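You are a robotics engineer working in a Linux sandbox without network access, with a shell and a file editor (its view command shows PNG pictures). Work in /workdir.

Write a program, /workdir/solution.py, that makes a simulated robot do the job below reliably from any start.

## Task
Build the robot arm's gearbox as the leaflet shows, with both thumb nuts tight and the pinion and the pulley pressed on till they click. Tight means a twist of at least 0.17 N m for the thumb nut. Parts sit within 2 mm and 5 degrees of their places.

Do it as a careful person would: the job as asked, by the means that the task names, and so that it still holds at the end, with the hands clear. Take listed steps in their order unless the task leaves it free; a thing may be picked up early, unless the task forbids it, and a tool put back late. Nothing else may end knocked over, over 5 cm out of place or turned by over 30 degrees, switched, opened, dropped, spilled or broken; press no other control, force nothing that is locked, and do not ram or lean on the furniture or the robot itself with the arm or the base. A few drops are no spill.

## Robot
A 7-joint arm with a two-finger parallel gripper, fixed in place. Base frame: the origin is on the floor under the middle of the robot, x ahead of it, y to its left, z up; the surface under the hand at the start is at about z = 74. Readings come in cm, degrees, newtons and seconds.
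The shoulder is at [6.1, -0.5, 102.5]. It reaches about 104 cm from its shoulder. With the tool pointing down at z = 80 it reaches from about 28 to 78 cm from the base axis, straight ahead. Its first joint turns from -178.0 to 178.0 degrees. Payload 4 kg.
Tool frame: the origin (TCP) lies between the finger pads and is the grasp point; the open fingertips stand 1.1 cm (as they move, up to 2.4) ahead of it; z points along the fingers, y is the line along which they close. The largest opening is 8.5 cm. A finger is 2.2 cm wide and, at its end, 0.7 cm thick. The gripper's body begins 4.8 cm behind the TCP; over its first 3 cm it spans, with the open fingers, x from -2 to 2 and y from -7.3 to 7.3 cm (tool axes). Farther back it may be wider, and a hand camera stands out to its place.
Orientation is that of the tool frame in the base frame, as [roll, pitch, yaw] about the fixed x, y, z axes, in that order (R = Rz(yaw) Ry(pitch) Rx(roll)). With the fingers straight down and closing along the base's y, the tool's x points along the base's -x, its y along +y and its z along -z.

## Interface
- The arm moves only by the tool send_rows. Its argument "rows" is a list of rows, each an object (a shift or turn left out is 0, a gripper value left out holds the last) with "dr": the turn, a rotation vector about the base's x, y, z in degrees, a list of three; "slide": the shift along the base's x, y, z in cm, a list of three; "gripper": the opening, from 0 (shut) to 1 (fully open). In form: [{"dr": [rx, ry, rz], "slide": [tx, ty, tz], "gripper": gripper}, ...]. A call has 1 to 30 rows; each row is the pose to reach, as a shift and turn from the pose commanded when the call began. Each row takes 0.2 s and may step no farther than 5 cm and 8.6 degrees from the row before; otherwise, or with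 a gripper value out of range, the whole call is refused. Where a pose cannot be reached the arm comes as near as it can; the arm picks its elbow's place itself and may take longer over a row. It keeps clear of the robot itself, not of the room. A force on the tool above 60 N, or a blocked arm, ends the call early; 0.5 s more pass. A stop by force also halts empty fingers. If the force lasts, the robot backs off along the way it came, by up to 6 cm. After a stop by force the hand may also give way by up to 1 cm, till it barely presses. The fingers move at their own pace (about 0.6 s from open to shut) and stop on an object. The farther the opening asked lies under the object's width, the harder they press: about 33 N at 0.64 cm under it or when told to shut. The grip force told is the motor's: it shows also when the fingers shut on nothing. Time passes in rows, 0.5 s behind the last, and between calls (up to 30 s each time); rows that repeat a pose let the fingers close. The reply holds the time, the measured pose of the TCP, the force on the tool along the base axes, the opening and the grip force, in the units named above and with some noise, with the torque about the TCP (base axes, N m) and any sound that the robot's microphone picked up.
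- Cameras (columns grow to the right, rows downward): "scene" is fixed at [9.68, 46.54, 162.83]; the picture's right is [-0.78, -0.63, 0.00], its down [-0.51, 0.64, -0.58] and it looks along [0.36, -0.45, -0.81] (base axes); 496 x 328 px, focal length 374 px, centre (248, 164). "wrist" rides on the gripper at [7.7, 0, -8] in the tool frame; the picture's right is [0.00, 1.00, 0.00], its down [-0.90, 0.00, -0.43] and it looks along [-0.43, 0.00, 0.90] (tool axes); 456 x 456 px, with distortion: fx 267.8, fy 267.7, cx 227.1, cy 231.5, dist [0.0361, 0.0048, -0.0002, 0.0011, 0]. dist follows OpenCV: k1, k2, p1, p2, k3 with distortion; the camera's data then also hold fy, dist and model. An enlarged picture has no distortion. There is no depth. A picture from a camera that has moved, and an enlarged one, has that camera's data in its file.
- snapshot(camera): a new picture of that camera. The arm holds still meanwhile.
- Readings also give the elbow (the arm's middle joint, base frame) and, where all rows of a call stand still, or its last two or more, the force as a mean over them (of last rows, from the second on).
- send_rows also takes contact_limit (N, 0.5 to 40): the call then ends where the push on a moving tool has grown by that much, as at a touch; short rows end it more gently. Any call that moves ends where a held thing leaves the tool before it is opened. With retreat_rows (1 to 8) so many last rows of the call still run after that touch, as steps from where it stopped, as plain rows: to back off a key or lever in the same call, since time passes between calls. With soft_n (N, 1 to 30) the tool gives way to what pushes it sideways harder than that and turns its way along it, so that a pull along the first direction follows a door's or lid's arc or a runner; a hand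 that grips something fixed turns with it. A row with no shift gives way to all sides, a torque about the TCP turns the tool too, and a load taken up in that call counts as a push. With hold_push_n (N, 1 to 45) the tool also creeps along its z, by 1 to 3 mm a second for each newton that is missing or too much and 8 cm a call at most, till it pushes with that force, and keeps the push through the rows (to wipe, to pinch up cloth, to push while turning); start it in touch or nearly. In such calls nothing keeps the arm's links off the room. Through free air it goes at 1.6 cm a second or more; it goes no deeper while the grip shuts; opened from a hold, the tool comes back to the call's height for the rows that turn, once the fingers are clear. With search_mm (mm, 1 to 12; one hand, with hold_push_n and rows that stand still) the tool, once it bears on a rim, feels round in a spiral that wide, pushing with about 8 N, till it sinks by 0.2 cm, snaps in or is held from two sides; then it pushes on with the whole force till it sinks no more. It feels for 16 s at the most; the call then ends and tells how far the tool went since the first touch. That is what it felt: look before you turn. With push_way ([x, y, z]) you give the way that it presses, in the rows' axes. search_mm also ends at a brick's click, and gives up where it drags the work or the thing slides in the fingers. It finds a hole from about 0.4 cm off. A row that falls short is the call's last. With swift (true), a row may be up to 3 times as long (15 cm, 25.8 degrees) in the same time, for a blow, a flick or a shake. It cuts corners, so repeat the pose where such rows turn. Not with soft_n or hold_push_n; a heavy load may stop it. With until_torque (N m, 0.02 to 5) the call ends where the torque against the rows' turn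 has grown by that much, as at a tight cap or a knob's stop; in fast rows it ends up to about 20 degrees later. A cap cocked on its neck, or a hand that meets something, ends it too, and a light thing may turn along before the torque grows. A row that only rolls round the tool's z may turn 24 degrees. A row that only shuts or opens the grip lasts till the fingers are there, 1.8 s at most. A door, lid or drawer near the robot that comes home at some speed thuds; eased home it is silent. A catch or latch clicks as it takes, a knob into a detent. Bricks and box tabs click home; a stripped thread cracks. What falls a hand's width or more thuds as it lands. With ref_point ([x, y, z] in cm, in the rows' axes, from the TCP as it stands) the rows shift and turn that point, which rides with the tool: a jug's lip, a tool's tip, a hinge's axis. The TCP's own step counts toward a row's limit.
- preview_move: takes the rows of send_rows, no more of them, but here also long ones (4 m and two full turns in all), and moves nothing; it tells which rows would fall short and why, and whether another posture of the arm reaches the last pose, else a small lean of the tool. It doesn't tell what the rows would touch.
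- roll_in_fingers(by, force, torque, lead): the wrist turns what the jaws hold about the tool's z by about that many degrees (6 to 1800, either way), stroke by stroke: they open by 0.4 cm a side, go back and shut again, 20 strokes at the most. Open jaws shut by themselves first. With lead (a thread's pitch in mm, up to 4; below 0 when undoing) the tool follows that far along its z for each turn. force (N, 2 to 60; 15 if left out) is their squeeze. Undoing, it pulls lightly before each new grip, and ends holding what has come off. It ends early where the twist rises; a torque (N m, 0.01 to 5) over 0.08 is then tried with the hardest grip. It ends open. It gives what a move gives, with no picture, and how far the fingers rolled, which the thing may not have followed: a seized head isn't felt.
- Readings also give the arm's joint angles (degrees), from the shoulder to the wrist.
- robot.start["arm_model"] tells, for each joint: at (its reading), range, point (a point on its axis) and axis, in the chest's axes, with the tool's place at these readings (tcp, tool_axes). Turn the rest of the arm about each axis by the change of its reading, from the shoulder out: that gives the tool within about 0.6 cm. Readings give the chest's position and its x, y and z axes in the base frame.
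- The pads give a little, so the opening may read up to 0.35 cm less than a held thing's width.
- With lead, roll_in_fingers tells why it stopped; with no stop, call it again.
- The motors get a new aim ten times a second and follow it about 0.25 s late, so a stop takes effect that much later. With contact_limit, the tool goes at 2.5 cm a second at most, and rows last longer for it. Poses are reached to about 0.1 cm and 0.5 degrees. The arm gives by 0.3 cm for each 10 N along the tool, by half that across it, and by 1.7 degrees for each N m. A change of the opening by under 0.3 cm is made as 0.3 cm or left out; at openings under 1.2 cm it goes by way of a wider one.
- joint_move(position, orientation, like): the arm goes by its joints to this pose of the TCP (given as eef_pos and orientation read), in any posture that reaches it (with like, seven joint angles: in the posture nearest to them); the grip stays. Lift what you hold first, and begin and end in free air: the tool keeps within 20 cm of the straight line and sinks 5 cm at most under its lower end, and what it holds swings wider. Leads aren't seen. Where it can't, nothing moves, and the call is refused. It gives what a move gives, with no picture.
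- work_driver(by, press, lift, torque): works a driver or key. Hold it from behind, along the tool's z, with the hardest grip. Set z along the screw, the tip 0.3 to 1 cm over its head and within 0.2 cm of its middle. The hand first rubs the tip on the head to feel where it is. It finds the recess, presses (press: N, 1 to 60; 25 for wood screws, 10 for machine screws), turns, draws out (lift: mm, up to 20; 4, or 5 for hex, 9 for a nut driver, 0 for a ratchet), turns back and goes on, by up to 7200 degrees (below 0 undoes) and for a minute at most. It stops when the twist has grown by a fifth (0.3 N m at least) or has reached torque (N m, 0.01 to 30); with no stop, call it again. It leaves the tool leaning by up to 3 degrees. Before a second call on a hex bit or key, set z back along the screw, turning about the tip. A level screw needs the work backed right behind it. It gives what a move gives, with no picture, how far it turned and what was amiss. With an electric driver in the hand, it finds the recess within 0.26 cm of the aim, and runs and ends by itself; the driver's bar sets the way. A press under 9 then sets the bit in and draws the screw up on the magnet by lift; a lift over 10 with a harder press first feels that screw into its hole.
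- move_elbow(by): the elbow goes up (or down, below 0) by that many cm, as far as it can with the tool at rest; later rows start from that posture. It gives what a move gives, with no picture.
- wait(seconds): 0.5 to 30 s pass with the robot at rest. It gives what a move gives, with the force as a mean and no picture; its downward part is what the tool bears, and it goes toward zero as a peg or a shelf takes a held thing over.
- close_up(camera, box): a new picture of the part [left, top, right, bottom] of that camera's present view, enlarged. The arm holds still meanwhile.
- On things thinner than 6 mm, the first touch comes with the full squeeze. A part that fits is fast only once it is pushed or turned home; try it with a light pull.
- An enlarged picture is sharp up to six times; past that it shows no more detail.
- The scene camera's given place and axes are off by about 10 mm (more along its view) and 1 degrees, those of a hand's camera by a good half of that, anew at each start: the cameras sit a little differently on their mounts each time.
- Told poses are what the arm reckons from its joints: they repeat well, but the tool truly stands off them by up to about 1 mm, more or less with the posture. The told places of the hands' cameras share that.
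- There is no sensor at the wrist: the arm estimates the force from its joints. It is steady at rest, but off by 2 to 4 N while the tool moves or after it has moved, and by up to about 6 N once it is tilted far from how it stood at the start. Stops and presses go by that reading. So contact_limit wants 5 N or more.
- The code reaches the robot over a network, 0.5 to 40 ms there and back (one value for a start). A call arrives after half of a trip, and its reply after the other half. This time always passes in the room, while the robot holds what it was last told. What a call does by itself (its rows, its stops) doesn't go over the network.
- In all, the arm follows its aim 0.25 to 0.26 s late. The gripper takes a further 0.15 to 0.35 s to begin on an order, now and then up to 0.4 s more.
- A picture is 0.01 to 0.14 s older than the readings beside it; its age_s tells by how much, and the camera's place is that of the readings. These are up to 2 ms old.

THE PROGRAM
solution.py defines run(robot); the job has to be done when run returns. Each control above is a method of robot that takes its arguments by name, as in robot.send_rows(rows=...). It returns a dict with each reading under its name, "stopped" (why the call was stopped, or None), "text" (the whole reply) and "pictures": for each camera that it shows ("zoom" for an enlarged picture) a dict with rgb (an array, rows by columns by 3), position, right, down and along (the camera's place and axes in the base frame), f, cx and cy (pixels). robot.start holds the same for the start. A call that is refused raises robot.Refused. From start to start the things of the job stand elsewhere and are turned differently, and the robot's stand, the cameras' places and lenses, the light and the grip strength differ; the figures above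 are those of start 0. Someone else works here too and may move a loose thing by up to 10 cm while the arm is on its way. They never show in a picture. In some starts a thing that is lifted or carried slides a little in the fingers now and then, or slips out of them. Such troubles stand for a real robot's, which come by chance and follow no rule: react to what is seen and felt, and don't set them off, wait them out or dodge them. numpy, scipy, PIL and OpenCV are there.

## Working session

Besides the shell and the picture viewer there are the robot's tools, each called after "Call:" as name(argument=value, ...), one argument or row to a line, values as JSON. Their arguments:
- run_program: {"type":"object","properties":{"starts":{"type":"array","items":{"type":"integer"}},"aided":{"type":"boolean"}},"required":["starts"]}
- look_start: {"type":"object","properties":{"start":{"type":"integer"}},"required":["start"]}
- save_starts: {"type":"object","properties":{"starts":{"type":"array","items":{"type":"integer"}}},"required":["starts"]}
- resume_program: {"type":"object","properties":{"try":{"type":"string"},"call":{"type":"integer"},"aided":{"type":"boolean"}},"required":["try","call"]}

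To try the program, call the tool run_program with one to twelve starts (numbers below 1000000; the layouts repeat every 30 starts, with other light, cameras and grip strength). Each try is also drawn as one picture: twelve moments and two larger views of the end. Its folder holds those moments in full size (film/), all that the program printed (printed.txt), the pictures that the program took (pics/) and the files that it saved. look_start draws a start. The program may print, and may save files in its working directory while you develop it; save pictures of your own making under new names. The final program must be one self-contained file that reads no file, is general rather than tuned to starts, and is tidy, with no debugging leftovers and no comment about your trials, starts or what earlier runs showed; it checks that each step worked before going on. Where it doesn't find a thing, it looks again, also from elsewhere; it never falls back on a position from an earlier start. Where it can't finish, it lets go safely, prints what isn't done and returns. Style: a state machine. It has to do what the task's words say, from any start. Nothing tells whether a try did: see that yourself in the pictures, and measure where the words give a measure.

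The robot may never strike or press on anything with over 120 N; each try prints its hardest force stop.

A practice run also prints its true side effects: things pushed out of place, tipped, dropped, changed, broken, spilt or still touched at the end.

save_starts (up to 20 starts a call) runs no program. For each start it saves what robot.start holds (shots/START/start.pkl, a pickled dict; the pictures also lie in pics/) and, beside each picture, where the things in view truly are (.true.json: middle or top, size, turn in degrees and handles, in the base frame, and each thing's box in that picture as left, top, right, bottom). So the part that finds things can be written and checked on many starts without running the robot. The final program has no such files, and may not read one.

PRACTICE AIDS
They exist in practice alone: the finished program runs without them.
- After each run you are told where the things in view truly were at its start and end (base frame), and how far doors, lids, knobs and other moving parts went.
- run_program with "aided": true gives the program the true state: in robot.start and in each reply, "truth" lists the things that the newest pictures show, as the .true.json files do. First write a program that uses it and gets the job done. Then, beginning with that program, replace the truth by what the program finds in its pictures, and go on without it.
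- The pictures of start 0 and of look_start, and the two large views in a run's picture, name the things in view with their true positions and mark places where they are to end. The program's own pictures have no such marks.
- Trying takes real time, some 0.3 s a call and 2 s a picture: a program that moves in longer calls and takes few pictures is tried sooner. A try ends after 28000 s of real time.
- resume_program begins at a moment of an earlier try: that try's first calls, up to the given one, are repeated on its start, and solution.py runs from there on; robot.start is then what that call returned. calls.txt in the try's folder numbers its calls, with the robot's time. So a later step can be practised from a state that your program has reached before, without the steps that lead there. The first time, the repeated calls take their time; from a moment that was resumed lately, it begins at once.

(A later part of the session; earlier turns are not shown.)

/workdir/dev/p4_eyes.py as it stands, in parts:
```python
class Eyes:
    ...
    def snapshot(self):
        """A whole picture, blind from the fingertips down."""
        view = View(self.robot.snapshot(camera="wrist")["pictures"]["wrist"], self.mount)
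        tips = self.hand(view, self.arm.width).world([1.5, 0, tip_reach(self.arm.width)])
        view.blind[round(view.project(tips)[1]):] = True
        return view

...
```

```bash
cd /workdir/runs && grep -A1 roll_in 018_start1/replies.txt | cut -c1-900; grep -h -e "\] roll" -e "\] press" -A1 018_start{1,15,9,11,17,19}/log.txt | grep -v "^--" | cut -c1-330
```

```text
[344] roll_in_fingers {'by': 1800, 'force': 15, 'torque': 0.25, 'lead': 1.0}
    clock: 610.8 | eef_pos: [52.43, 7.2, 88.31] | orientation: [179.9, 0.5, 160.4] | force: [1.1, -0.1, 1.3] | mean force: [1.12, -0.13, 1.35] | moment: [-0.14, -0.01, 0.24] | width: 3.28 | finger_force: 0.0 | joint angles: [42.4, 40.0, 54.6, 97.7, -36.6, 61.4, -175.6] | fingers rolled: 1010.0 | strokes: 6
--
[346] roll_in_fingers {'by': 1800, 'force': 15, 'torque': 0.25, 'lead': 1.0}
    clock: 682.1 | eef_pos: [52.44, 7.19, 88.11] | orientation: [-180.0, 0.3, 160.4] | force: [0.8, -1.0, 1.4] | mean force: [0.8, -0.96, 1.43] | moment: [0.24, -0.16, 0.19] | width: 3.28 | finger_force: 0.1 | joint angles: [42.5, 40.4, 54.9, 97.7, -37.0, 61.6, -175.2] | fingers rolled: 900.0 | strokes: 6
--
[348] roll_in_fingers {'by': 1800, 'force': 15, 'torque': 0.25, 'lead': 1.0}
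    clock: 719.8 | eef_pos: [52.44, 7.2, 88.01] | orientation: [179.7, 0.0, -57.1] | force: [1.1, -0.8, 0.9] | mean force: [1.21, -0.77, 0.89] | moment: [0.05, -0.02, 0.03] | width: 3.36 | finger_force: 0.2 | joint angles: [20.2, 32.4, 17.4, 96.3, -11.3, 53.4, -55.7] | fingers rolled: 270.0 | strokes: 4 | stopped: the twist at the wrist rose to the torque asked for
--
[369] roll_in_fingers {'by': 1800, 'force': 15, 'torque': 0.25, 'lead': 1.0}
    clock: 811.1 | eef_pos: [52.4, -11.22, 88.06] | orientation: [179.6, -0.3, 139.8] | force: [1.1, 0.1, 0.8] | mean force: [1.04, 0.03, 0.77] | moment: [-0.15, 0.08, 0.43] | width: 3.25 | finger_force: 0.0 | joint angles: [20.5, 42.9, 58.1, 95.8, -40.2, 64.8, -171.2] | fingers rolled: 850.0 | strokes: 6
--
[371] roll_in_fingers {'by': 1800, 'force': 15, 'torque': 0.25, 'lead': 1.0}
    clock: 883.0 | eef_pos: [52.39, -11.2, 87.88] | orientation: [-180.0, -0.3, 139.3] | force: [0.8, -0.8, -0.2] | mean force: [0.79, -0.77, -0.28] | moment: [0.29, 0.08, 0.13] | width: 3.25 | finger_force: 0.0 | joint angles: [20.9, 43.3, 58.4, 95.8, -40.3, 64.7, -171.7] | fingers rolled: 900.0 | strokes: 6
--
[373] roll_in_fingers {'by': 1800, 'force': 15, 'torque': 0.25, 'lead': 1.0}
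    clock: 933.5 | eef_pos: [52.44, -11.22, 87.67] | orientation: [-179.7, 0.2, -43.3] | force: [1.2, -0.3, -0.2] | mean force: [1.13, -0.21, -0.16] | moment: [0.12, 0.15, 0.29] | width: 3.25 | finger_force: 0.2 | joint angles: [-5.9, 33.0, 12.3, 95.0, -8.8, 52.9, -21.7] | fingers rolled: 399.0 | strokes: 5 | stopped: the twist at the wrist rose to the torque asked for
[86] press [52.56  3.69 84.07] F [-3.5  0.8 25.1] M [-0.11, 0.31, 0.08] w 0.00 ['heard: snap']
[86]     [ 0.05  0.01 -0.03]
[344] roll [52.43  7.2  88.31] F [ 1.1 -0.1  1.3] M [-0.14, -0.01, 0.24] w 3.28 ['fingers rolled: 1010.0', 'strokes: 6']
[344]     [-0.03 -0.04  0.54]
[346] roll [52.44  7.19 88.11] F [ 0.8 -1.   1.4] M [0.24, -0.16, 0.19] w 3.28 ['fingers rolled: 900.0', 'strokes: 6']
[346]     [-0.02 -0.05  0.34]
[348] roll [52.44  7.2  88.01] F [ 1.1 -0.8  0.9] M [0.05, -0.02, 0.03] w 3.36 ['fingers rolled: 270.0', 'strokes: 4', 'stopped: the twist at the wrist rose to the torque asked for']
[348]     [-0.02 -0.04  0.24]
[369] roll [ 52.4  -11.22  88.06] F [1.1 0.1 0.8] M [-0.15, 0.08, 0.43] w 3.25 ['fingers rolled: 850.0', 'strokes: 6']
[369]     [0.03 0.01 0.31]
[371] roll [ 52.39 -11.2   87.88] F [ 0.8 -0.8 -0.2] M [0.29, 0.08, 0.13] w 3.25 ['fingers rolled: 900.0', 'strokes: 6']
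[371]     [0.02 0.03 0.13]
[373] roll [ 52.44 -11.22  87.67] F [ 1.2 -0.3 -0.2] M [0.12, 0.15, 0.29] w 3.25 ['fingers rolled: 399.0', 'strokes: 5', 'stopped: the twist at the wrist rose to the torque asked for']
[373]     [ 0.07  0.01 -0.08]
[417] press [52.53 -6.67 89.33] F [-5.   0.7 26.1] M [0.0, -0.02, 0.15] w 0.00 ['heard: snap']
[417]     [ 0.08 -0.03  0.03]
[103] press [50.77  9.82 84.14] F [-5. -1. 25.] M [-0.16, 0.57, 0.08] w 0.00 []
[103]     [0.07 0.04 0.05]
[104] press [50.74  9.8  84.04] F [-9.2 -1.9 33.3] M [-0.16, 0.45, 0.12] w 0.00 ['heard: snap']
[104]     [ 0.04  0.02 -0.05]
[362] roll [54.04 10.65 88.21] F [ 1.4 -0.2  2. ] M [-0.11, 0.26, -0.06] w 3.28 ['fingers rolled: 930.0', 'strokes: 6']
[362]     [ 0.02 -0.01  0.49]
[364] roll [54.14 10.63 88.  ] F [ 0.4 -0.6  2. ] M [-0.04, 0.16, -0.04] w 3.28 ['fingers rolled: 900.0', 'strokes: 6']
[364]     [ 0.12 -0.03  0.28]
[366] roll [54.06 10.61 87.93] F [ 1.6 -0.7  2.4] M [-0.02, 0.18, -0.06] w 3.36 ['fingers rolled: 322.0', 'strokes: 4', 'stopped: the twist at the wrist rose to the torque asked for']
[366]     [ 0.04 -0.05  0.21]
[387] roll [36.13  6.27 88.18] F [ 0.5 -0.5  1.1] M [0.03, 0.07, -0.17] w 3.24 ['fingers rolled: 970.0', 'strokes: 6']
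[387]     [-0.08  0.18  0.44]
[389] roll [36.07  6.33 87.93] F [ 0.9 -0.1  1.3] M [0.03, 0.13, -0.16] w 3.24 ['fingers rolled: 900.0', 'strokes: 6']
[389]     [-0.14  0.24  0.19]
[391] roll [36.    6.45 87.8 ] F [1.2 1.3 1. ] M [-0.27, 0.31, 0.0] w 3.24 ['fingers rolled: 296.0', 'strokes: 4', 'stopped: the twist at the wrist rose to the torque asked for']
[391]     [-0.21  0.36  0.06]
[435] press [40.55  7.52 89.28] F [-4.8 -2.3 24.9] M [-0.1, 0.27, 0.04] w 0.00 ['heard: snap']
[435]     [ 0.1  -0.    0.01]
[83] press [52.64 18.61 84.1 ] F [-5.7 -4.1 25.3] M [-0.07, 0.18, -0.02] w 0.00 ['heard: snap']
[83]     [0.03 0.01 0.01]
[345] roll [52.53 22.23 88.13] F [ 0.7 -0.5  2.2] M [0.12, 0.09, -0.16] w 3.28 ['fingers rolled: 980.0', 'strokes: 6']
[345]     [-0.06  0.02  0.32]
[347] roll [52.58 22.22 87.94] F [0.1 0.4 2.5] M [-0.06, 0.15, -0.07] w 3.23 ['fingers rolled: 900.0', 'strokes: 6']
[347]     [-0.01  0.01  0.13]
[349] roll [52.57 22.21 87.89] F [0.  0.2 1.9] M [-0.05, 0.06, -0.13] w 3.23 ['fingers rolled: 296.0', 'strokes: 4', 'stopped: the twist at the wrist rose to the torque asked for']
[349]     [-0.02 -0.    0.08]
[404] roll [52.64  3.79 88.14] F [0.4 0.5 1.3] M [0.05, 0.08, -0.06] w 3.23 ['fingers rolled: 1010.0', 'strokes: 6']
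[404]     [0.04 0.02 0.34]
[406] roll [52.56  3.75 87.97] F [1.1 1.7 1.8] M [-0.2, 0.08, -0.09] w 3.23 ['fingers rolled: 900.0', 'strokes: 6']
[406]     [-0.04 -0.02  0.17]
[408] roll [52.62  3.74 87.9 ] F [0.6 0.9 2. ] M [-0.13, 0.08, -0.02] w 3.23 ['fingers rolled: 245.0', 'strokes: 4', 'stopped: the twist at the wrist rose to the torque asked for']
[408]     [ 0.02 -0.03  0.1 ]
[471] press [52.89  8.41 89.41] F [-1.8  0.1 25.8] M [-0.21, 0.42, -0.15] w 0.00 []
[471]     [0.19 0.03 0.08]
[472] press [52.88  8.41 89.31] F [-4.7 -0.7 35.1] M [-0.17, 0.37, -0.07] w 0.00 ['heard: snap']
[472]     [ 0.18  0.03 -0.02]
[85] press [44.62 14.62 84.12] F [-7.4 -1.5 24.6] M [-0.08, 0.02, 0.28] w 0.00 ['heard: snap']
[85]     [0.01 0.01 0.  ]
[327] roll [41.16 15.78 88.12] F [-2.  -0.4  0.2] M [0.2, -0.17, 0.21] w 3.23 ['fingers rolled: 900.0', 'strokes: 6']
[327]     [-0.01 -0.04  0.36]
[329] roll [41.1  15.69 87.8 ] F [-1.6 -1.2 -0.5] M [0.3, -0.13, 0.21] w 3.23 ['fingers rolled: 900.0', 'strokes: 6']
[329]     [-0.07 -0.13  0.04]
[331] roll [41.15 15.78 87.7 ] F [-1.   0.2  0.7] M [0.15, -0.06, 0.25] w 3.23 ['fingers rolled: 379.0', 'strokes: 5', 'stopped: the twist at the wrist rose to the torque asked for']
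[331]     [-0.02 -0.04 -0.06]
[366] roll [58.52  9.57 88.17] F [-2.5 -0.4  1.6] M [0.03, -0.32, 0.15] w 3.36 ['fingers rolled: 890.0', 'strokes: 6']
[366]     [0.07 0.01 0.38]
[368] roll [58.52  9.61 88.08] F [-2.8 -0.6  0.1] M [0.26, -0.35, 0.17] w 3.23 ['fingers rolled: 900.0', 'strokes: 6']
[368]     [0.07 0.05 0.29]
[370] roll [58.64  9.54 88.15] F [-1.5  1.3  0.9] M [0.02, -0.04, 0.13] w 3.23 ['fingers rolled: 373.0', 'strokes: 5', 'stopped: the twist at the wrist rose to the torque asked for']
[370]     [ 0.19 -0.02  0.36]
[412] press [54.37 11.14 89.32] F [-6.4 -0.5 25.5] M [0.06, -0.12, 0.35] w 0.00 ['heard: snap']
[412]     [ 0.18  0.06 -0.02]
[85] press [49.06 10.24 84.18] F [-4.2 -1.4 25. ] M [-0.15, 0.69, 0.03] w 0.00 []
[85]     [0.04 0.11 0.12]
[86] press [49.07 10.28 84.08] F [-7.  -2.2 35.5] M [-0.29, 0.75, 0.02] w 0.00 ['heard: snap']
[86]     [0.05 0.15 0.02]
[340] roll [52.56  9.12 88.06] F [ 1.2 -0.6  1.2] M [0.1, 0.12, 0.06] w 3.27 ['fingers rolled: 910.0', 'strokes: 6']
[340]     [ 0.01 -0.07  0.32]
[342] roll [52.52  9.08 87.81] F [1.7 1.4 0.9] M [-0.22, 0.35, -0.15] w 3.27 ['fingers rolled: 900.0', 'strokes: 6']
[342]     [-0.03 -0.11  0.07]
[344] roll [52.57  9.04 87.71] F [ 1.5 -0.6  0.5] M [-0.01, 0.31, -0.04] w 3.27 ['fingers rolled: 322.0', 'strokes: 4', 'stopped: the twist at the wrist rose to the torque asked for']
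[344]     [ 0.02 -0.15 -0.03]
[365] roll [34.48 12.49 88.01] F [ 1.2 -0.9  1.2] M [0.26, 0.13, -0.24] w 3.23 ['fingers rolled: 930.0', 'strokes: 6']
[365]     [0.03 0.12 0.25]
[367] roll [34.43 12.6  87.75] F [1.3 0.9 1.4] M [-0.19, 0.17, 0.15] w 3.23 ['fingers rolled: 900.0', 'strokes: 6']
[367]     [-0.02  0.23 -0.01]
[369] roll [34.39 12.5  87.67] F [-0.7  2.4  2.6] M [-0.46, -0.23, -0.05] w 3.19 ['fingers rolled: 322.0', 'strokes: 4', 'stopped: the twist at the wrist rose to the torque asked for']
[369]     [-0.06  0.13 -0.09]
[412] press [39.04 11.81 89.43] F [-3.3  0.7 25.4] M [-0.37, 0.27, 0.03] w 0.00 []
[412]     [0.09 0.05 0.15]
[413] press [39.03 11.82 89.31] F [-5.7  0.4 34.8] M [-0.4, 0.31, -0.02] w 0.00 ['heard: snap']
[413]     [0.08 0.06 0.03]
[85] press [57.51 23.62 84.14] F [-7.3 -3.  24.8] M [-0.24, 0.03, -0.09] w 0.00 []
[85]     [0.08 0.06 0.12]
[86] press [57.51 23.59 84.05] F [-8.2 -4.6 34. ] M [-0.35, 0.28, -0.02] w 0.00 ['heard: snap']
[86]     [0.08 0.03 0.03]
[357] roll [57.47 27.25 88.01] F [ 0.1 -0.7  0.6] M [0.06, 0.04, 0.01] w 3.25 ['fingers rolled: 970.0', 'strokes: 6']
[357]     [0.01 0.04 0.31]
[359] roll [57.5  27.24 87.83] F [-0.6 -0.3  1.9] M [-0.09, 0.02, -0.03] w 3.25 ['fingers rolled: 900.0', 'strokes: 6']
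[359]     [0.04 0.03 0.13]
[361] roll [57.49 27.23 87.79] F [-0.6  0.7  2.1] M [-0.22, 0.06, 0.01] w 3.25 ['fingers rolled: 271.0', 'strokes: 4', 'stopped: the twist at the wrist rose to the torque asked for']
[361]     [0.03 0.02 0.09]
[382] roll [57.5   8.8  87.95] F [-1.5  1.1  0. ] M [-0.23, -0.2, -0.06] w 3.25 ['fingers rolled: 1000.0', 'strokes: 6']
[382]     [-0.04 -0.01  0.23]
[384] roll [57.53  8.83 87.77] F [-0.2  0.8  1.4] M [-0.16, -0.06, 0.05] w 3.33 ['fingers rolled: 900.0', 'strokes: 6']
[384]     [-0.01  0.02  0.05]
[386] roll [57.51  8.81 87.67] F [-0.4 -0.3  1.1] M [0.01, -0.11, -0.05] w 3.25 ['fingers rolled: 271.0', 'strokes: 4', 'stopped: the twist at the wrist rose to the torque asked for']
[386]     [-0.03 -0.   -0.05]
[442] press [57.71 13.4  89.37] F [-4.9 -0.2 25. ] M [-0.38, 0.18, 0.07] w 0.00 []
[442]     [0.19 0.03 0.13]
[443] press [57.7  13.42 89.25] F [-6.6 -1.6 34.9] M [-0.42, 0.21, 0.06] w 0.00 ['heard: snap']
[443]     [0.18 0.05 0.01]
```

```bash
cd /workdir && sed -n '346,352p' runs/018_start1/calls.txt | cut -c1-200; cat > solution.py <<'EOF'
import numpy as np
def run(robot):
    def nut(r):
        p = np.array(r['eef_pos'])
        r = robot.snapshot(camera='wrist')
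        return [(t['centre'], t['yaw']) for t in r.get('truth', []) if 'nut' in t['name'] and np.hypot(t['centre'][0]-p[0], t['centre'][1]-p[1]) < 2], [t['yaw'] for t in r.get('truth', []) if 'frame' in t['name']]
    def step(a, n=3):
        r = robot.send_rows(rows=[{'dr': [0, 0, a]}] * n)
        return r
    print(robot.start['text'])
    for k in range(4): r = step(2)
    for k in range(8):
        r = step(-1); print('free', r['orientation'], r['moment'])
    r = robot.send_rows(rows=[{'gripper': 0}]); print(r['width'], r['finger_force'], r['moment'], nut(r))
    for k in range(22):
        r = step(-0.5 if k < 12 else -1); print('grip', r['orientation'], r['moment'], r['force'], nut(r), 'crack' in r['text'])
    robot.send_rows(rows=[{'gripper': 0.42}])
EOF
```

```text
346 682.1 s roll_in_fingers
347 682.8 s send_rows
348 719.8 s roll_in_fingers
349 721.0 s send_rows
350 723.1 s send_rows
351 727.9 s send_rows
352 727.9 s close_up
```

Call:
resume_program(
  try="018_start1",
  call=348,
  aided=true,
)

```text
start 1: the program ran to its end; ended at 762 s after 59 calls; force stops 0; side effects: none; picture: runs/020_start1/film.png
truly, at the start (base frame, cm): gearbox frame middle [52.5, -2.0, 80.0], turned -90.0 degrees; steel axle middle [53.8, -19.6, 77.3], turned -66.0 degrees; steel axle middle [55.7, -23.6, 77.3], turned -66.0 degrees; steel axle middle [57.5, -27.6, 77.3], turned -66.0 degrees; double gear middle [78.4, 30.4, 75.1], turned 153.0 degrees; double gear middle [66.3, 21.9, 75.1], turned 78.0 degrees; output gear middle [64.0, 11.2, 76.0], turned 1.0 degrees; short spacer middle [38.3, 3.7, 74.6], turned -10.0 degrees; short spacer middle [38.0, -35.6, 74.6], turned 131.0 degrees; long spacer middle [35.1, -21.4, 75.2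], turned 65.0 degrees; pillar middle [66.3, -28.8, 75.8], turned 47.0 degrees; pillar middle [56.2, -38.2, 75.8], turned 94.0 degrees; gearbox bridge middle [68.7, -3.5, 74.5], turned -66.0 degrees; ball bearing middle [74.9, 22.8, 74.5], turned 7.0 degrees; motor pinion middle [38.1, -2.4, 74.7], turned 22.0 degrees; thumb nut middle [62.8, -36.3, 74.7], turned -165.0 degrees
truly, at the end (base frame, cm): gearbox frame middle [52.4, -2.0, 80.0], turned -90.0 degrees; steel axle middle [52.4, 0.2, 81.9], turned 44.0 degrees; steel axle middle [52.4, -3.2, 81.9], turned -125.0 degrees; double gear middle [52.5, -3.2, 82.6], turned 59.0 degrees; double gear middle [52.5, 0.2, 81.4], turned 165.0 degrees; output gear middle [52.5, -6.6, 84.7], turned -92.0 degrees; pillar middle [52.5, -11.2, 82.0], turned 37.0 degrees; gearbox bridge middle [52.5, -2.0, 84.4], turned -90.0 degrees; ball bearing middle [74.9, 22.8, 74.5], turned 7.0 degrees; thumb nut middle [62.8, -36.3, 74.7], turned -165.0 degrees; thumb nut middle [52.4, 7.2, 85.6], turned -78.0 degrees; belt pulley middle [33.2, 10.3, 74.7], turned 127.0 degrees; axle rack middle [55.7, -23.6, 74.9], turned -66.0 degrees; gearbox leaflet middle [87.4, -2.0, 87.3], turned -91.0 degrees
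3.36
finger_force: 0.0
joint angles: [20.2, 32.4, 17.4, 96.3, -11.3, 53.4, -55.7]
elbow: [27.5, 7.29, 137.9]
chest position: [0.01, -0.0, 102.48]
chest axes: [[1.0, 0.0, 0.0], [0.0, 1.0, 0.0], [0.0, 0.0, 1.0]]
fingers rolled: 270.0
strokes: 4
stopped: the twist at the wrist rose to the torque asked for
free [179.7, 0.0, -50.3] [-0.02, 0.02, 0.29]
free [179.7, 0.0, -51.3] [0.04, 0.27, 0.34]
free [179.7, 0.0, -52.3] [-0.13, 0.1, 0.27]
free [179.7, 0.0, -53.3] [0.12, 0.2, 0.23]
free [179.7, 0.0, -54.3] [0.19, 0.08, 0.38]
free [179.6, 0.0, -55.3] [0.14, 0.07, 0.26]
free [179.6, 0.0, -56.3] [0.04, 0.02, 0.2]
free [179.6, 0.0, -57.3] [-0.15, 0.03, 0.22]
2.13 37.8 [-0.13, 0.14, 0.21] ([], [-90.0])
grip [179.6, 0.0, -57.5] [-0.05, -0.03, 0.34] [0.4, 0.3, 2.3] ([], [-90.0]) False
grip [179.7, 0.0, -57.9] [-0.11, 0.08, 0.39] [1.5, 0.3, 1.0] ([], [-90.0]) False
grip [179.7, 0.0, -58.6] [-0.14, 0.19, 0.29] [1.2, 0.3, 1.9] ([], [-90.0]) False
grip [179.7, 0.0, -58.9] [-0.11, -0.09, 0.33] [1.9, 0.2, 1.0] ([], [-90.0]) False
grip [179.7, 0.0, -59.7] [-0.03, -0.05, 0.25] [0.4, 0.1, 1.6] ([], [-90.0]) False
grip [179.7, 0.0, -59.9] [-0.12, 0.03, 0.3] [2.2, 0.2, 0.9] ([], [-90.0]) False
grip [179.7, 0.0, -60.3] [-0.11, 0.22, 0.27] [1.5, 0.2, 1.0] ([], [-90.0]) False
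grip [179.7, 0.0, -61.0] [-0.08, 0.2, 0.34] [0.8, 0.0, 2.0] ([], [-90.0]) False
grip [179.7, -0.1, -61.3] [-0.04, 0.17, 0.34] [0.8, 0.0, 1.9] ([], [-90.0]) False
grip [179.8, 0.0, -62.1] [-0.11, 0.15, 0.33] [1.7, 0.2, 0.8] ([], [-90.0]) False
grip [179.8, 0.0, -62.3] [-0.06, 0.11, 0.32] [0.8, 0.1, 2.3] ([], [-90.0]) False
grip [179.8, -0.1, -63.0] [-0.07, -0.04, 0.39] [2.2, 0.1, 0.9] ([], [-90.0]) False
grip [179.8, -0.1, -63.7] [-0.13, 0.12, 0.49] [2.1, 0.3, 1.3] ([], [-90.0]) False
grip [179.8, -0.1, -64.9] [-0.19, -0.05, 0.47] [2.2, 0.3, 0.9] ([], [-90.0]) False
grip [179.8, -0.1, -65.8] [-0.27, -0.03, 0.43] [0.3, 0.3, 2.4] ([], [-90.0]) False
grip [179.8, -0.1, -66.8] [-0.22, 0.03, 0.44] [2.3, 0.2, 0.8] ([], [-90.0]) False
grip [179.8, -0.1, -68.0] [-0.15, -0.08, 0.35] [0.8, 0.3, 1.4] ([], [-90.0]) False
grip [179.8, -0.1, -68.7] [-0.19, 0.06, 0.3] [2.1, 0.2, 1.4] ([], [-90.0]) False
grip [179.8, -0.1, -70.0] [-0.09, -0.07, 0.22] [1.3, 0.2, 1.7] ([], [-90.0]) False
grip [179.8, -0.1, -71.1] [-0.06, -0.08, 0.29] [2.2, 0.2, 1.8] ([], [-90.0]) False
grip [179.8, 0.0, -71.8] [-0.09, 0.07, 0.37] [-0.5, 1.6, 1.6] ([], [-90.0]) False
grip [179.8, 0.0, -72.9] [-0.03, 0.12, 0.38] [1.6, -0.1, 1.7] ([], [-90.0]) False
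```

```bash
cd /workdir && cat > solution.py <<'EOF'
import numpy as np
def run(robot):
    def nut():
        out = []
        for r in (robot.close_up(camera='wrist', box=[178, 230, 278, 330]), robot.snapshot(camera='scene')):
            out += [t['yaw'] for t in r.get('truth', []) if 'nut' in t['name'] and t['centre'][2] > 80]
        return out
    def step(a, n=3):
        r = robot.send_rows(rows=[{'dr': [0, 0, a]}] * n)
        return r['orientation'][2], [r['moment'][2]] + [robot.wait(seconds=0.5)['moment'][2] for _ in range(2)]
    table = []
    for p in range(3):
        step(4); col = []
        for k in range(4): step(-1)
        if p == 2:
            print('nut', nut())
            r = robot.send_rows(rows=[{'gripper': 0}]); print(r['width'], r['finger_force'], r['moment'], nut())
        for k in range(24):
            col.append(step(-1) + ((nut(),) if p == 2 else ()))
        table.append(col)
        if p < 2:
            for k in range(3): step(8)
    for row in zip(*table): print(*row)
    robot.send_rows(rows=[{'gripper': 0.42}])
    print(nut())
EOF
```

```text
(no output)
```

Call:
resume_program(
  try="018_start1",
  call=348,
  aided=true,
)

```text
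start 1: the program ran to its end; ended at 1015 s after 335 calls; force stops 0; side effects: none; picture: runs/021_start1/film.png
truly, at the start (base frame, cm): gearbox frame middle [52.5, -2.0, 80.0], turned -90.0 degrees; steel axle middle [53.8, -19.6, 77.3], turned -66.0 degrees; steel axle middle [55.7, -23.6, 77.3], turned -66.0 degrees; steel axle middle [57.5, -27.6, 77.3], turned -66.0 degrees; double gear middle [78.4, 30.4, 75.1], turned 153.0 degrees; double gear middle [66.3, 21.9, 75.1], turned 78.0 degrees; output gear middle [64.0, 11.2, 76.0], turned 1.0 degrees; short spacer middle [38.3, 3.7, 74.6], turned -10.0 degrees; short spacer middle [38.0, -35.6, 74.6], turned 131.0 degrees; long spacer middle [35.1, -21.4, 75.2], turned 65.0 degrees; pillar middle [66.3, -28.8, 75.8], turned 47.0 degrees; pillar middle [56.2, -38.2, 75.8], turned 94.0 degrees; gearbox bridge middle [68.7, -3.5, 74.5], turned -66.0 degrees; ball bearing middle [74.9, 22.8, 74.5], turned 7.0 degrees; motor pinion middle [38.1, -2.4, 74.7], turned 22.0 degrees; thumb nut middle [62.8, -36.3, 74.7], turned -165.0 degrees
truly, at the end (base frame, cm): gearbox frame middle [52.4, -2.0, 80.0], turned -90.0 degrees; steel axle middle [52.4, 0.2, 81.9], turned 44.0 degrees; steel axle middle [52.4, -3.2, 81.9], turned -125.0 degrees; double gear middle [52.5, -3.2, 82.6], turned 59.0 degrees; double gear middle [52.5, 0.2, 81.4], turned 165.0 degrees; output gear middle [52.5, -6.6, 84.7], turned -92.0 degrees; pillar middle [52.4, -11.2, 82.0], turned 37.0 degrees; gearbox bridge middle [52.5, -2.0, 84.4], turned -90.0 degrees; ball bearing middle [74.9, 22.8, 74.5], turned 7.0 degrees; thumb nut middle [62.8, -36.3, 74.7], turned -165.0 degrees; thumb nut middle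 [52.4, 7.2, 85.6], turned -80.0 degrees; belt pulley middle [33.2, 10.3, 74.7], turned 127.0 degrees; axle rack middle [55.7, -23.6, 74.9], turned -66.0 degrees; gearbox leaflet middle [87.4, -2.0, 87.3], turned -91.0 degrees
nut [-71.0, -71.0]
2.13 37.7 [-0.13, 0.07, 0.03] [-71.0, -71.0]
(-58.3, [0.15, 0.14, 0.13]) (-58.2, [0.13, 0.14, 0.14]) (-57.8, [0.19, 0.14, 0.12], [-71.0, -71.0])
(-59.3, [0.1, 0.09, 0.09]) (-59.2, [0.15, 0.17, 0.16]) (-58.8, [0.21, 0.11, 0.06], [-72.0, -72.0])
(-60.3, [0.21, 0.2, 0.2]) (-60.2, [0.26, 0.27, 0.27]) (-60.0, [0.22, 0.18, 0.11], [-72.0, -72.0])
(-61.3, [0.09, 0.08, 0.07]) (-61.2, [0.22, 0.23, 0.24]) (-60.8, [0.14, 0.09, 0.12], [-73.0, -73.0])
(-62.3, [0.28, 0.28, 0.28]) (-62.2, [0.15, 0.15, 0.15]) (-61.9, [0.21, 0.12, 0.1], [-73.0, -73.0])
(-63.3, [0.12, 0.11, 0.12]) (-63.2, [0.07, 0.06, 0.07]) (-62.7, [0.24, 0.19, 0.15], [-74.0, -74.0])
(-64.3, [0.1, 0.09, 0.1]) (-64.2, [0.13, 0.12, 0.13]) (-63.9, [0.3, 0.21, 0.19], [-74.0, -74.0])
(-65.3, [0.18, 0.18, 0.18]) (-65.2, [0.15, 0.14, 0.14]) (-64.7, [0.32, 0.25, 0.21], [-75.0, -75.0])
(-66.3, [0.14, 0.15, 0.13]) (-66.2, [0.18, 0.18, 0.18]) (-66.1, [0.33, 0.26, 0.27], [-76.0, -76.0])
(-67.1, [-0.01, -0.01, 0.0]) (-67.2, [0.15, 0.15, 0.15]) (-66.9, [0.35, 0.3, 0.28], [-76.0, -76.0])
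(-68.5, [0.25, 0.25, 0.25]) (-68.2, [0.07, 0.08, 0.07]) (-67.9, [0.27, 0.18, 0.16], [-76.0, -76.0])
(-69.3, [0.1, 0.1, 0.11]) (-69.2, [0.13, 0.15, 0.16]) (-68.8, [0.27, 0.22, 0.2], [-77.0, -77.0])
(-70.3, [0.1, 0.1, 0.09]) (-70.2, [0.06, 0.06, 0.07]) (-69.8, [0.31, 0.2, 0.17], [-77.0, -77.0])
(-71.3, [-0.02, -0.04, -0.03]) (-71.2, [0.22, 0.22, 0.24]) (-71.0, [0.27, 0.22, 0.17], [-78.0, -78.0])
(-72.3, [0.19, 0.2, 0.2]) (-72.2, [0.27, 0.27, 0.25]) (-71.8, [0.34, 0.19, 0.19], [-78.0, -78.0])
(-73.3, [0.13, 0.13, 0.12]) (-73.2, [0.18, 0.18, 0.17]) (-73.0, [0.34, 0.27, 0.24], [-78.0, -78.0])
(-74.3, [0.05, 0.06, 0.05]) (-74.2, [0.12, 0.12, 0.12]) (-73.8, [0.31, 0.26, 0.24], [-79.0, -79.0])
(-75.3, [0.07, 0.06, 0.06]) (-75.3, [0.2, 0.2, 0.2]) (-75.1, [0.35, 0.3, 0.29], [-79.0, -79.0])
(-76.2, [0.09, 0.1, 0.09]) (-76.2, [0.17, 0.16, 0.15]) (-75.9, [0.46, 0.36, 0.35], [-79.0, -79.0])
(-77.2, [0.24, 0.24, 0.24]) (-77.2, [0.19, 0.2, 0.19]) (-76.9, [0.44, 0.33, 0.33], [-79.0, -79.0])
(-78.2, [0.1, 0.11, 0.11]) (-78.2, [0.41, 0.41, 0.41]) (-77.8, [0.39, 0.3, 0.26], [-80.0, -80.0])
(-79.2, [-0.09, -0.1, -0.08]) (-79.2, [0.33, 0.32, 0.33]) (-78.9, [0.39, 0.26, 0.22], [-80.0, -80.0])
(-80.2, [0.02, 0.03, 0.03]) (-80.2, [0.12, 0.12, 0.12]) (-79.9, [0.36, 0.31, 0.26], [-80.0, -80.0])
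(-81.2, [0.1, 0.09, 0.1]) (-81.2, [-0.03, -0.03, -0.05]) (-80.9, [0.25, 0.21, 0.2], [-80.0, -80.0])
[-80.0, -80.0]
```

```bash
cd /workdir && cat > solution.py <<'EOF'
import numpy as np
from scipy.spatial.transform import Rotation as R
def run(robot):
    def nut():
        r = robot.close_up(camera='wrist', box=[178, 230, 278, 330])
        return [(t['name'][-5:], t['centre'], t['yaw']) for t in r.get('truth', []) if ('nut' in t['name'] or 'frame' in t['name']) and t['centre'][2] > 79]
    print(nut())
    for tq in (0.1, 0.1, 0.15, 0.2, 0.25, 0.25, 0.3, 0.35, 0.4, 0.5, 0.6, 0.8, 1.1):
        r = robot.roll_in_fingers(by=720, force=15, torque=tq, lead=1.0)
        extra = [l for l in r['text'].split('\n') if l.startswith(('fingers rolled', 'strokes', 'stopped', 'heard'))]
        print(tq, r['eef_pos'], r['clock'], extra, nut())
        if 'crack' in r['text']: break
EOF
```

```text
(no output)
```

Call:
resume_program(
  try="018_start1",
  call=347,
  aided=true,
)

```text
start 1: the program ran to its end; ended at 893 s after 27 calls; force stops 0; side effects: none; picture: runs/022_start1/film.png
truly, at the start (base frame, cm): gearbox frame middle [52.5, -2.0, 80.0], turned -90.0 degrees; steel axle middle [53.8, -19.6, 77.3], turned -66.0 degrees; steel axle middle [55.7, -23.6, 77.3], turned -66.0 degrees; steel axle middle [57.5, -27.6, 77.3], turned -66.0 degrees; double gear middle [78.4, 30.4, 75.1], turned 153.0 degrees; double gear middle [66.3, 21.9, 75.1], turned 78.0 degrees; output gear middle [64.0, 11.2, 76.0], turned 1.0 degrees; short spacer middle [38.3, 3.7, 74.6], turned -10.0 degrees; short spacer middle [38.0, -35.6, 74.6], turned 131.0 degrees; long spacer middle [35.1, -21.4, 75.2], turned 65.0 degrees; pillar middle [66.3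, -28.8, 75.8], turned 47.0 degrees; pillar middle [56.2, -38.2, 75.8], turned 94.0 degrees; gearbox bridge middle [68.7, -3.5, 74.5], turned -66.0 degrees; ball bearing middle [74.9, 22.8, 74.5], turned 7.0 degrees; motor pinion middle [38.1, -2.4, 74.7], turned 22.0 degrees; thumb nut middle [62.8, -36.3, 74.7], turned -165.0 degrees
truly, at the end (base frame, cm): gearbox frame middle [52.4, -2.0, 80.0], turned -90.0 degrees; steel axle middle [52.4, 0.2, 81.9], turned 44.0 degrees; steel axle middle [52.4, -3.2, 81.9], turned -125.0 degrees; double gear middle [52.4, -3.2, 82.6], turned 59.0 degrees; double gear middle [52.4, 0.2, 81.4], turned 165.0 degrees; output gear middle [52.4, -6.5, 84.7], turned -92.0 degrees; pillar middle [52.4, -11.2, 82.0], turned 37.0 degrees; gearbox bridge middle [52.4, -2.0, 84.4], turned -90.0 degrees; ball bearing middle [74.9, 22.8, 74.5], turned 7.0 degrees; thumb nut middle [62.8, -36.3, 74.7], turned -165.0 degrees; thumb nut middle [52.4, 7.2, 85.6], turned -77.0 degrees; belt pulley middle [33.2, 10.3, 74.7], turned 127.0 degrees; axle rack middle [55.7, -23.6, 74.9], turned -66.0 degrees; gearbox leaflet middle [87.4, -2.0, 87.3], turned -91.0 degrees
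[('frame', [52.4, -2.0, 80.0], -90.0)]
0.1 [52.36, 7.22, 88.13] 719.2 ['fingers rolled: 244.0', 'strokes: 4', 'stopped: the twist at the wrist rose to the torque asked for'] [('frame', [52.4, -2.0, 80.0], -90.0)]
0.1 [52.35, 7.22, 88.13] 730.9 ['fingers rolled: 2.0', 'strokes: 2', 'stopped: the twist at the wrist rose to the torque asked for'] [('frame', [52.4, -2.0, 80.0], -90.0)]
0.15 [52.34, 7.23, 88.14] 742.8 ['fingers rolled: 2.0', 'strokes: 2', 'stopped: the twist at the wrist rose to the torque asked for'] [('frame', [52.4, -2.0, 80.0], -90.0)]
0.2 [52.34, 7.24, 88.15] 754.5 ['fingers rolled: 2.0', 'strokes: 2', 'stopped: the twist at the wrist rose to the torque asked for'] [('frame', [52.4, -2.0, 80.0], -90.0)]
0.25 [52.36, 7.22, 88.15] 766.1 ['fingers rolled: 2.0', 'strokes: 2', 'stopped: the twist at the wrist rose to the torque asked for'] [('frame', [52.4, -2.0, 80.0], -90.0)]
0.25 [52.36, 7.23, 88.16] 777.3 ['fingers rolled: 2.0', 'strokes: 2', 'stopped: the twist at the wrist rose to the torque asked for'] [('frame', [52.4, -2.0, 80.0], -90.0)]
0.3 [52.4, 7.17, 88.21] 804.1 ['fingers rolled: 153.0', 'strokes: 4', 'stopped: the twist at the wrist rose to the torque asked for'] [('frame', [52.4, -2.0, 80.0], -90.0)]
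0.35 [52.36, 7.18, 88.23] 819.5 ['fingers rolled: 59.0', 'strokes: 2', 'stopped: the twist at the wrist rose to the torque asked for'] [('frame', [52.4, -2.0, 80.0], -90.0)]
0.4 [52.41, 7.12, 88.7] 885.1 ['fingers rolled: 373.0', 'strokes: 7', 'stopped: the grip shut on nothing'] [('frame', [52.4, -2.0, 80.0], -90.0)]
0.5 [52.41, 7.12, 88.7] 887.2 ['fingers rolled: 0.0', 'strokes: 0', 'stopped: the jaws are shut, and hold nothing'] [('frame', [52.4, -2.0, 80.0], -90.0)]
0.6 [52.41, 7.12, 88.7] 889.2 ['fingers rolled: 0.0', 'strokes: 0', 'stopped: the jaws are shut, and hold nothing'] [('frame', [52.4, -2.0, 80.0], -90.0)]
0.8 [52.41, 7.12, 88.7] 891.2 ['fingers rolled: 0.0', 'strokes: 0', 'stopped: the jaws are shut, and hold nothing'] [('frame', [52.4, -2.0, 80.0], -90.0)]
1.1 [52.41, 7.12, 88.7] 893.3 ['fingers rolled: 0.0', 'strokes: 0', 'stopped: the jaws are shut, and hold nothing'] [('frame', [52.4, -2.0, 80.0], -90.0)]
```

```bash
cd /workdir && cat > solution.py <<'EOF'
import numpy as np
def run(robot):
    s = robot.snapshot(camera='scene')['pictures']['scene']
    d = np.array([52.4, 7.2, 85.6]) - s['position']
    u = s['cx'] + s['f'] * (d @ s['right']) / (d @ s['along']); v = s['cy'] + s['f'] * (d @ s['down']) / (d @ s['along'])
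    def nut():
        out = []
        for r in (robot.close_up(camera='scene', box=[u - 20, v - 20, u + 20, v + 20]), robot.snapshot(camera='wrist')):
            out += [t['yaw'] for t in r.get('truth', []) if 'nut' in t['name'] and t['centre'][2] > 80]
        return out
    print(nut())
    def roll(tq, by=720, force=15):
        r = robot.roll_in_fingers(by=by, force=force, torque=tq, lead=1.0)
        extra = [l for l in r['text'].split('\n') if l.startswith(('fingers rolled', 'strokes', 'stopped', 'heard'))]
        print(tq, by, r['eef_pos'], r['orientation'][2], r['clock'], extra, nut())
    roll(0.05, 180)
    for k in range(8): roll(0.05, 10)
    for tq in (0.08, 0.1, 0.1, 0.15, 0.15, 0.2, 0.2, 0.25, 0.25, 0.25, 0.28, 0.28):
        roll(tq, 60)
EOF
```

```text
(no output)
```

Call:
resume_program(
  try="018_start1",
  call=347,
  aided=true,
)

```text
start 1: the program ran to its end; ended at 943 s after 66 calls; force stops 0; side effects: none; picture: runs/023_start1/film.png
truly, at the start (base frame, cm): gearbox frame middle [52.5, -2.0, 80.0], turned -90.0 degrees; steel axle middle [53.8, -19.6, 77.3], turned -66.0 degrees; steel axle middle [55.7, -23.6, 77.3], turned -66.0 degrees; steel axle middle [57.5, -27.6, 77.3], turned -66.0 degrees; double gear middle [78.4, 30.4, 75.1], turned 153.0 degrees; double gear middle [66.3, 21.9, 75.1], turned 78.0 degrees; output gear middle [64.0, 11.2, 76.0], turned 1.0 degrees; short spacer middle [38.3, 3.7, 74.6], turned -10.0 degrees; short spacer middle [38.0, -35.6, 74.6], turned 131.0 degrees; long spacer middle [35.1, -21.4, 75.2], turned 65.0 degrees; pillar middle [66.3, -28.8, 75.8], turned 47.0 degrees; pillar middle [56.2, -38.2, 75.8], turned 94.0 degrees; gearbox bridge middle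 [68.7, -3.5, 74.5], turned -66.0 degrees; ball bearing middle [74.9, 22.8, 74.5], turned 7.0 degrees; motor pinion middle [38.1, -2.4, 74.7], turned 22.0 degrees; thumb nut middle [62.8, -36.3, 74.7], turned -165.0 degrees
truly, at the end (base frame, cm): gearbox frame middle [52.5, -1.9, 80.0], turned -90.0 degrees; steel axle middle [52.5, 0.3, 81.9], turned 44.0 degrees; steel axle middle [52.5, -3.1, 81.9], turned -125.0 degrees; double gear middle [52.5, -3.1, 82.6], turned 59.0 degrees; double gear middle [52.5, 0.3, 81.4], turned 165.0 degrees; output gear middle [52.5, -6.5, 84.7], turned -92.0 degrees; pillar middle [52.4, 7.3, 82.0], turned 164.0 degrees; pillar middle [52.5, -11.2, 82.0], turned 38.0 degrees; gearbox bridge middle [52.5, -1.9, 84.4], turned -90.0 degrees; ball bearing middle [74.9, 22.8, 74.5], turned 7.0 degrees; motor pinion middle [52.4, 3.7, 81.0], turned 126.0 degrees; thumb nut middle [62.8, -36.3, 74.7], turned -165.0 degrees; thumb nut middle [52.4, 7.3, 85.6], turned -77.0 degrees; belt pulley middle [33.2, 10.3, 74.7], turned 127.0 degrees; axle rack middle [55.7, -23.6, 74.9], turned -66.0 degrees; gearbox leaflet middle [87.4, -2.0, 87.3], turned -91.0 degrees
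[52.31, 7.17, 88.05] -159.0 717.7 ['fingers rolled: 10.0', 'strokes: 1'] [-5.0, -5.0]
0.05 10 [52.32, 7.19, 88.05] -168.6 722.6 ['fingers rolled: 10.0', 'strokes: 1'] [-15.0, -15.0]
0.05 10 [52.38, 7.14, 88.05] -178.5 727.8 ['fingers rolled: 10.0', 'strokes: 1'] [-25.0, -25.0]
0.05 10 [52.38, 7.21, 88.06] 171.2 733.0 ['fingers rolled: 10.0', 'strokes: 1'] [-35.0, -35.0]
0.05 10 [52.37, 7.21, 88.06] 161.3 737.9 ['fingers rolled: 10.0', 'strokes: 1'] [-45.0, -45.0]
0.05 10 [52.43, 7.22, 88.1] -140.6 756.0 ['fingers rolled: 1.0', 'strokes: 2', 'stopped: the twist at the wrist rose to the torque asked for'] [-49.0, -49.0]
0.05 10 [52.44, 7.23, 88.11] -141.6 767.1 ['fingers rolled: 1.0', 'strokes: 2', 'stopped: the twist at the wrist rose to the torque asked for'] [-51.0, -51.0]
0.08 60 [52.44, 7.22, 88.12] -146.8 778.4 ['fingers rolled: 2.0', 'strokes: 2', 'stopped: the twist at the wrist rose to the torque asked for'] [-57.0, -57.0]
0.1 60 [52.46, 7.23, 88.12] -147.4 790.0 ['fingers rolled: 0.0', 'strokes: 2', 'stopped: the twist at the wrist rose to the torque asked for'] [-56.0, -56.0]
0.1 60 [52.48, 7.24, 88.14] -155.4 801.5 ['fingers rolled: 2.0', 'strokes: 2', 'stopped: the twist at the wrist rose to the torque asked for'] [-53.0, -53.0]
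0.15 60 [52.52, 7.25, 88.12] -167.1 812.9 ['fingers rolled: 11.0', 'strokes: 2', 'stopped: the twist at the wrist rose to the torque asked for'] [-62.0, -62.0]
0.15 60 [52.54, 7.25, 88.13] -170.1 824.1 ['fingers rolled: 1.0', 'strokes: 2', 'stopped: the twist at the wrist rose to the torque asked for'] [-65.0, -65.0]
0.2 60 [52.55, 7.24, 88.14] -175.0 835.7 ['fingers rolled: 1.0', 'strokes: 2', 'stopped: the twist at the wrist rose to the torque asked for'] [-70.0, -70.0]
0.2 60 [52.57, 7.21, 88.15] -178.8 852.8 ['fingers rolled: 2.0', 'strokes: 2', 'stopped: the twist at the wrist rose to the torque asked for'] [-73.0, -73.0]
0.25 60 [52.5, 7.18, 88.16] 152.5 875.5 ['fingers rolled: 60.0', 'strokes: 3'] [-75.0, -75.0]
0.25 60 [52.45, 7.26, 88.19] -151.1 894.4 ['fingers rolled: 13.0', 'strokes: 2', 'stopped: the twist at the wrist rose to the torque asked for'] [-75.0, -75.0]
0.25 60 [52.41, 7.25, 88.23] -149.8 908.9 ['fingers rolled: 60.0', 'strokes: 2'] [-75.0, -75.0]
0.28 60 [52.45, 7.28, 88.24] -152.5 931.4 ['fingers rolled: 60.0', 'strokes: 3'] [-77.0, -77.0]
0.28 60 [52.47, 7.29, 88.26] -156.2 943.0 ['fingers rolled: 1.0', 'strokes: 2', 'stopped: the twist at the wrist rose to the torque asked for'] [-77.0, -77.0]
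```

```bash
cd /workdir/runs && for d in 01[5789]_start*; do echo -n "$d "; grep -A1 "'gripper': 0.0}" $d/replies.txt | grep -o "finger_force: [0-9.]*" | awk '{print $2}' | sort -n | awk '{a[NR]=$1} END {print a[1], a[int(NR/2)+1], a[NR]}'; done; head -c 900 023_start1/printed.txt
```

```text
015_start1 30.2 37.7 38.4
015_start15 27.8 34.7 35.4
015_start2 42.8 60.7 61.2
015_start3 31.2 44.0 44.5
015_start4 28.3 37.8 38.0
015_start5 45.0 56.7 57.0
015_start6 60.5 60.5 60.5
015_start7 32.1 39.9 40.4
017_start10 41.1 41.8 42.6
017_start12 43.0 43.7 44.2
017_start8 44.2 44.9 45.7
018_start1 30.5 37.8 38.2
018_start11 31.9 39.9 40.1
018_start15 28.2 34.5 35.0
018_start17 40.2 54.6 55.6
018_start19 34.3 47.8 48.3
018_start3 31.6 43.7 44.4
018_start6 60.6 61.5 61.5
018_start9 32.2 39.6 40.3
019_start3   
019_start33   
[-165.0, -165.0]
0.05 180 [52.34, 7.21, 88.04] 160.3 701.6 ['fingers rolled: 180.0', 'strokes: 2'] [15.0, 15.0]
0.05 10 [52.33, 7.16, 88.04] -148.8 712.9 ['fingers rolled: 10.0', 'strokes: 1'] [5.0, 5.0]
0.05 10 [52.31, 7.17, 88.05] -159.0 717.7 ['fingers rolled: 10.0', 'strokes: 1'] [-5.0, -5.0]
0.05 10 [52.32, 7.19, 88.05] -168.6 722.6 ['fingers rolled: 10.0', 'strokes: 1'] [-15.0, -15.0]
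0.05 10 [52.38, 7.14, 88.05] -178.5 727.8 ['fingers rolled: 10.0', 'strokes: 1'] [-25.0, -25.0]
0.05 10 [52.38, 7.21, 88.06] 171.2 733.0 ['fingers rolled: 10.0', 'strokes: 1'] [-35.0, -35.0]
0.05 10 [52.37, 7.21, 88.06] 161.3 737.9 ['fingers rolled: 10.0', 'strokes: 1'] [-45.0, -45.0]
0.05 10 [52.43, 7.22, 88.1] -140.6 756.0 ['fingers rolled: 1.0', 'strokes: 2', 'stopped: the twist at the wrist rose to the torque asked for'] [-49.0, -49.0]
0.05 10 [52.44, 7.23, 88.11] -141.6 767.1 ['fingers rolled: 1.
```

```bash
cd /workdir && sed -n '340,345p' runs/018_start17/calls.txt; cat > solution.py <<'EOF'
import numpy as np
def run(robot):
    s = robot.snapshot(camera='scene')['pictures']['scene']
    p = np.array(robot.start['eef_pos'])
    d = np.array([p[0], p[1], 85.6]) - s['position']
    u = s['cx'] + s['f'] * (d @ s['right']) / (d @ s['along']); v = s['cy'] + s['f'] * (d @ s['down']) / (d @ s['along'])
    def nut():
        out = {}
        for r in (robot.close_up(camera='scene', box=[u - 20, v - 20, u + 20, v + 20]), robot.snapshot(camera='wrist')):
            out.update({t['name'][-3:]: t['yaw'] for t in r.get('truth', []) if ('nut' in t['name'] or 'frame' in t['name']) and t['centre'][2] > 79})
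        return list(out.values())
    print(nut())
    def roll(tq, by=720, force=15):
        r = robot.roll_in_fingers(by=by, force=force, torque=tq, lead=1.0)
        extra = [l[-22:] for l in r['text'].split('\n') if l.startswith(('fingers rolled', 'stopped', 'heard'))]
        print(tq, by, r['eef_pos'][2], extra, nut())
        return r
    roll(0.05, 180)
    for k in range(14):
        if roll(0.05, 15)['stopped']: break
    for tq in (0.1, 0.15, 0.2, 0.2, 0.25, 0.25, 0.3, 0.35, 0.4, 0.5, 0.6):
        roll(tq, 40)
EOF
```

```text
340 576.7 s roll_in_fingers
341 577.4 s send_rows
342 648.3 s roll_in_fingers
343 649.0 s send_rows
344 688.6 s roll_in_fingers
345 689.8 s send_rows
```

Call:
resume_program(
  try="018_start17",
  call=343,
  aided=true,
)

```text
start 17: the program ran to its end; ended at 901 s after 72 calls; force stops 0; side effects: none; picture: runs/024_start17/film.png
truly, at the start (base frame, cm): gearbox frame middle [43.5, 10.9, 80.0], turned 171.0 degrees; steel axle middle [37.3, -2.0, 77.3], turned -68.0 degrees; steel axle middle [38.9, -6.1, 77.3], turned -68.0 degrees; steel axle middle [40.5, -10.2, 77.3], turned -68.0 degrees; double gear middle [53.4, 24.9, 75.1], turned -20.0 degrees; double gear middle [44.0, 41.0, 75.1], turned -113.0 degrees; output gear middle [59.2, 52.9, 76.0], turned -107.0 degrees; short spacer middle [57.2, 8.7, 74.6], turned 105.0 degrees; short spacer middle [50.8, 19.0, 74.6], turned -63.0 degrees; long spacer middle [68.6, -1.5, 75.2], turned -123.0 degrees; pillar middle [60.4, 23.4, 75.8], turned 35.0 degrees; pillar middle [68.3, -12.9, 75.8], turned 97.0 degrees; gearbox bridge middle [53.9, -21.0, 74.5], turned 106.0 degrees; ball bearing middle [64.7, 14.4, 74.5], turned -128.0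 degrees; motor pinion middle [34.4, 22.2, 74.7], turned -118.0 degrees; thumb nut middle [64.5, -5.8, 74.7], turned -130.0 degrees
truly, at the end (base frame, cm): gearbox frame middle [43.5, 10.7, 80.0], turned 170.0 degrees; steel axle middle [45.7, 10.3, 81.9], turned -48.0 degrees; steel axle middle [42.4, 10.9, 81.9], turned -58.0 degrees; double gear middle [45.7, 10.3, 81.4], turned -55.0 degrees; double gear middle [42.4, 10.9, 82.6], turned -157.0 degrees; output gear middle [39.0, 11.5, 84.7], turned -159.0 degrees; pillar middle [52.6, 9.1, 82.0], turned 5.0 degrees; gearbox bridge middle [43.5, 10.7, 84.4], turned 170.0 degrees; ball bearing middle [64.7, 14.4, 74.5], turned -128.0 degrees; thumb nut middle [64.5, -5.8, 74.7], turned -130.0 degrees; thumb nut middle [52.6, 9.1, 85.6], turned 19.0 degrees; belt pulley middle [52.9, 37.8, 74.7], turned 72.0 degrees; axle rack middle [38.9, -6.1, 74.9], turned -68.0 degrees; gearbox leaflet middle [86.9, 13.0, 87.3], turned -90.0 degrees
truly, parts that move: motor shaft turns from 0 (shut) to 360 (open) degrees: 0.1 at the start, 0.1 to 0.1 on the way, 0.1 at the end
[170.0, 38.0]
0.05 180 87.84 ['fingers rolled: 180.0'] [170.0, -143.0]
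0.05 15 87.83 ['fingers rolled: 15.0'] [170.0, -158.0]
0.05 15 87.83 ['fingers rolled: 15.0'] [170.0, -173.0]
0.05 15 87.83 ['fingers rolled: 15.0'] [170.0, 172.0]
0.05 15 87.8 ['fingers rolled: 15.0'] [170.0, 157.0]
0.05 15 87.8 ['fingers rolled: 15.0'] [170.0, 142.0]
0.05 15 87.81 ['fingers rolled: 15.0'] [170.0, 127.0]
0.05 15 87.81 ['fingers rolled: 15.0'] [170.0, 112.0]
0.05 15 87.82 ['fingers rolled: 15.0'] [170.0, 97.0]
0.05 15 87.82 ['fingers rolled: 15.0'] [170.0, 82.0]
0.05 15 87.82 ['fingers rolled: 15.0'] [170.0, 67.0]
0.05 15 87.82 ['fingers rolled: 2.0', 'o the torque asked for'] [170.0, 59.0]
0.1 40 87.86 ['fingers rolled: 2.0', 'o the torque asked for'] [170.0, 51.0]
0.15 40 87.86 ['fingers rolled: 1.0', 'o the torque asked for'] [170.0, 48.0]
0.2 40 87.85 ['fingers rolled: 1.0', 'o the torque asked for'] [170.0, 45.0]
0.2 40 87.87 ['fingers rolled: 1.0', 'o the torque asked for'] [170.0, 40.0]
0.25 40 87.89 ['fingers rolled: 1.0', 'o the torque asked for'] [170.0, 36.0]
0.25 40 87.89 ['fingers rolled: 0.0', 'o the torque asked for'] [170.0, 34.0]
0.3 40 87.9 ['fingers rolled: 1.0', 'o the torque asked for'] [170.0, 28.0]
0.35 40 87.9 ['fingers rolled: 2.0', 'o the torque asked for'] [170.0, 24.0]
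0.4 40 87.91 ['fingers rolled: 1.0', 'o the torque asked for'] [170.0, 21.0]
0.5 40 87.88 ['fingers rolled: 40.0'] [170.0, 20.0]
0.6 40 87.9 ['fingers rolled: 40.0'] [170.0, 19.0]
```

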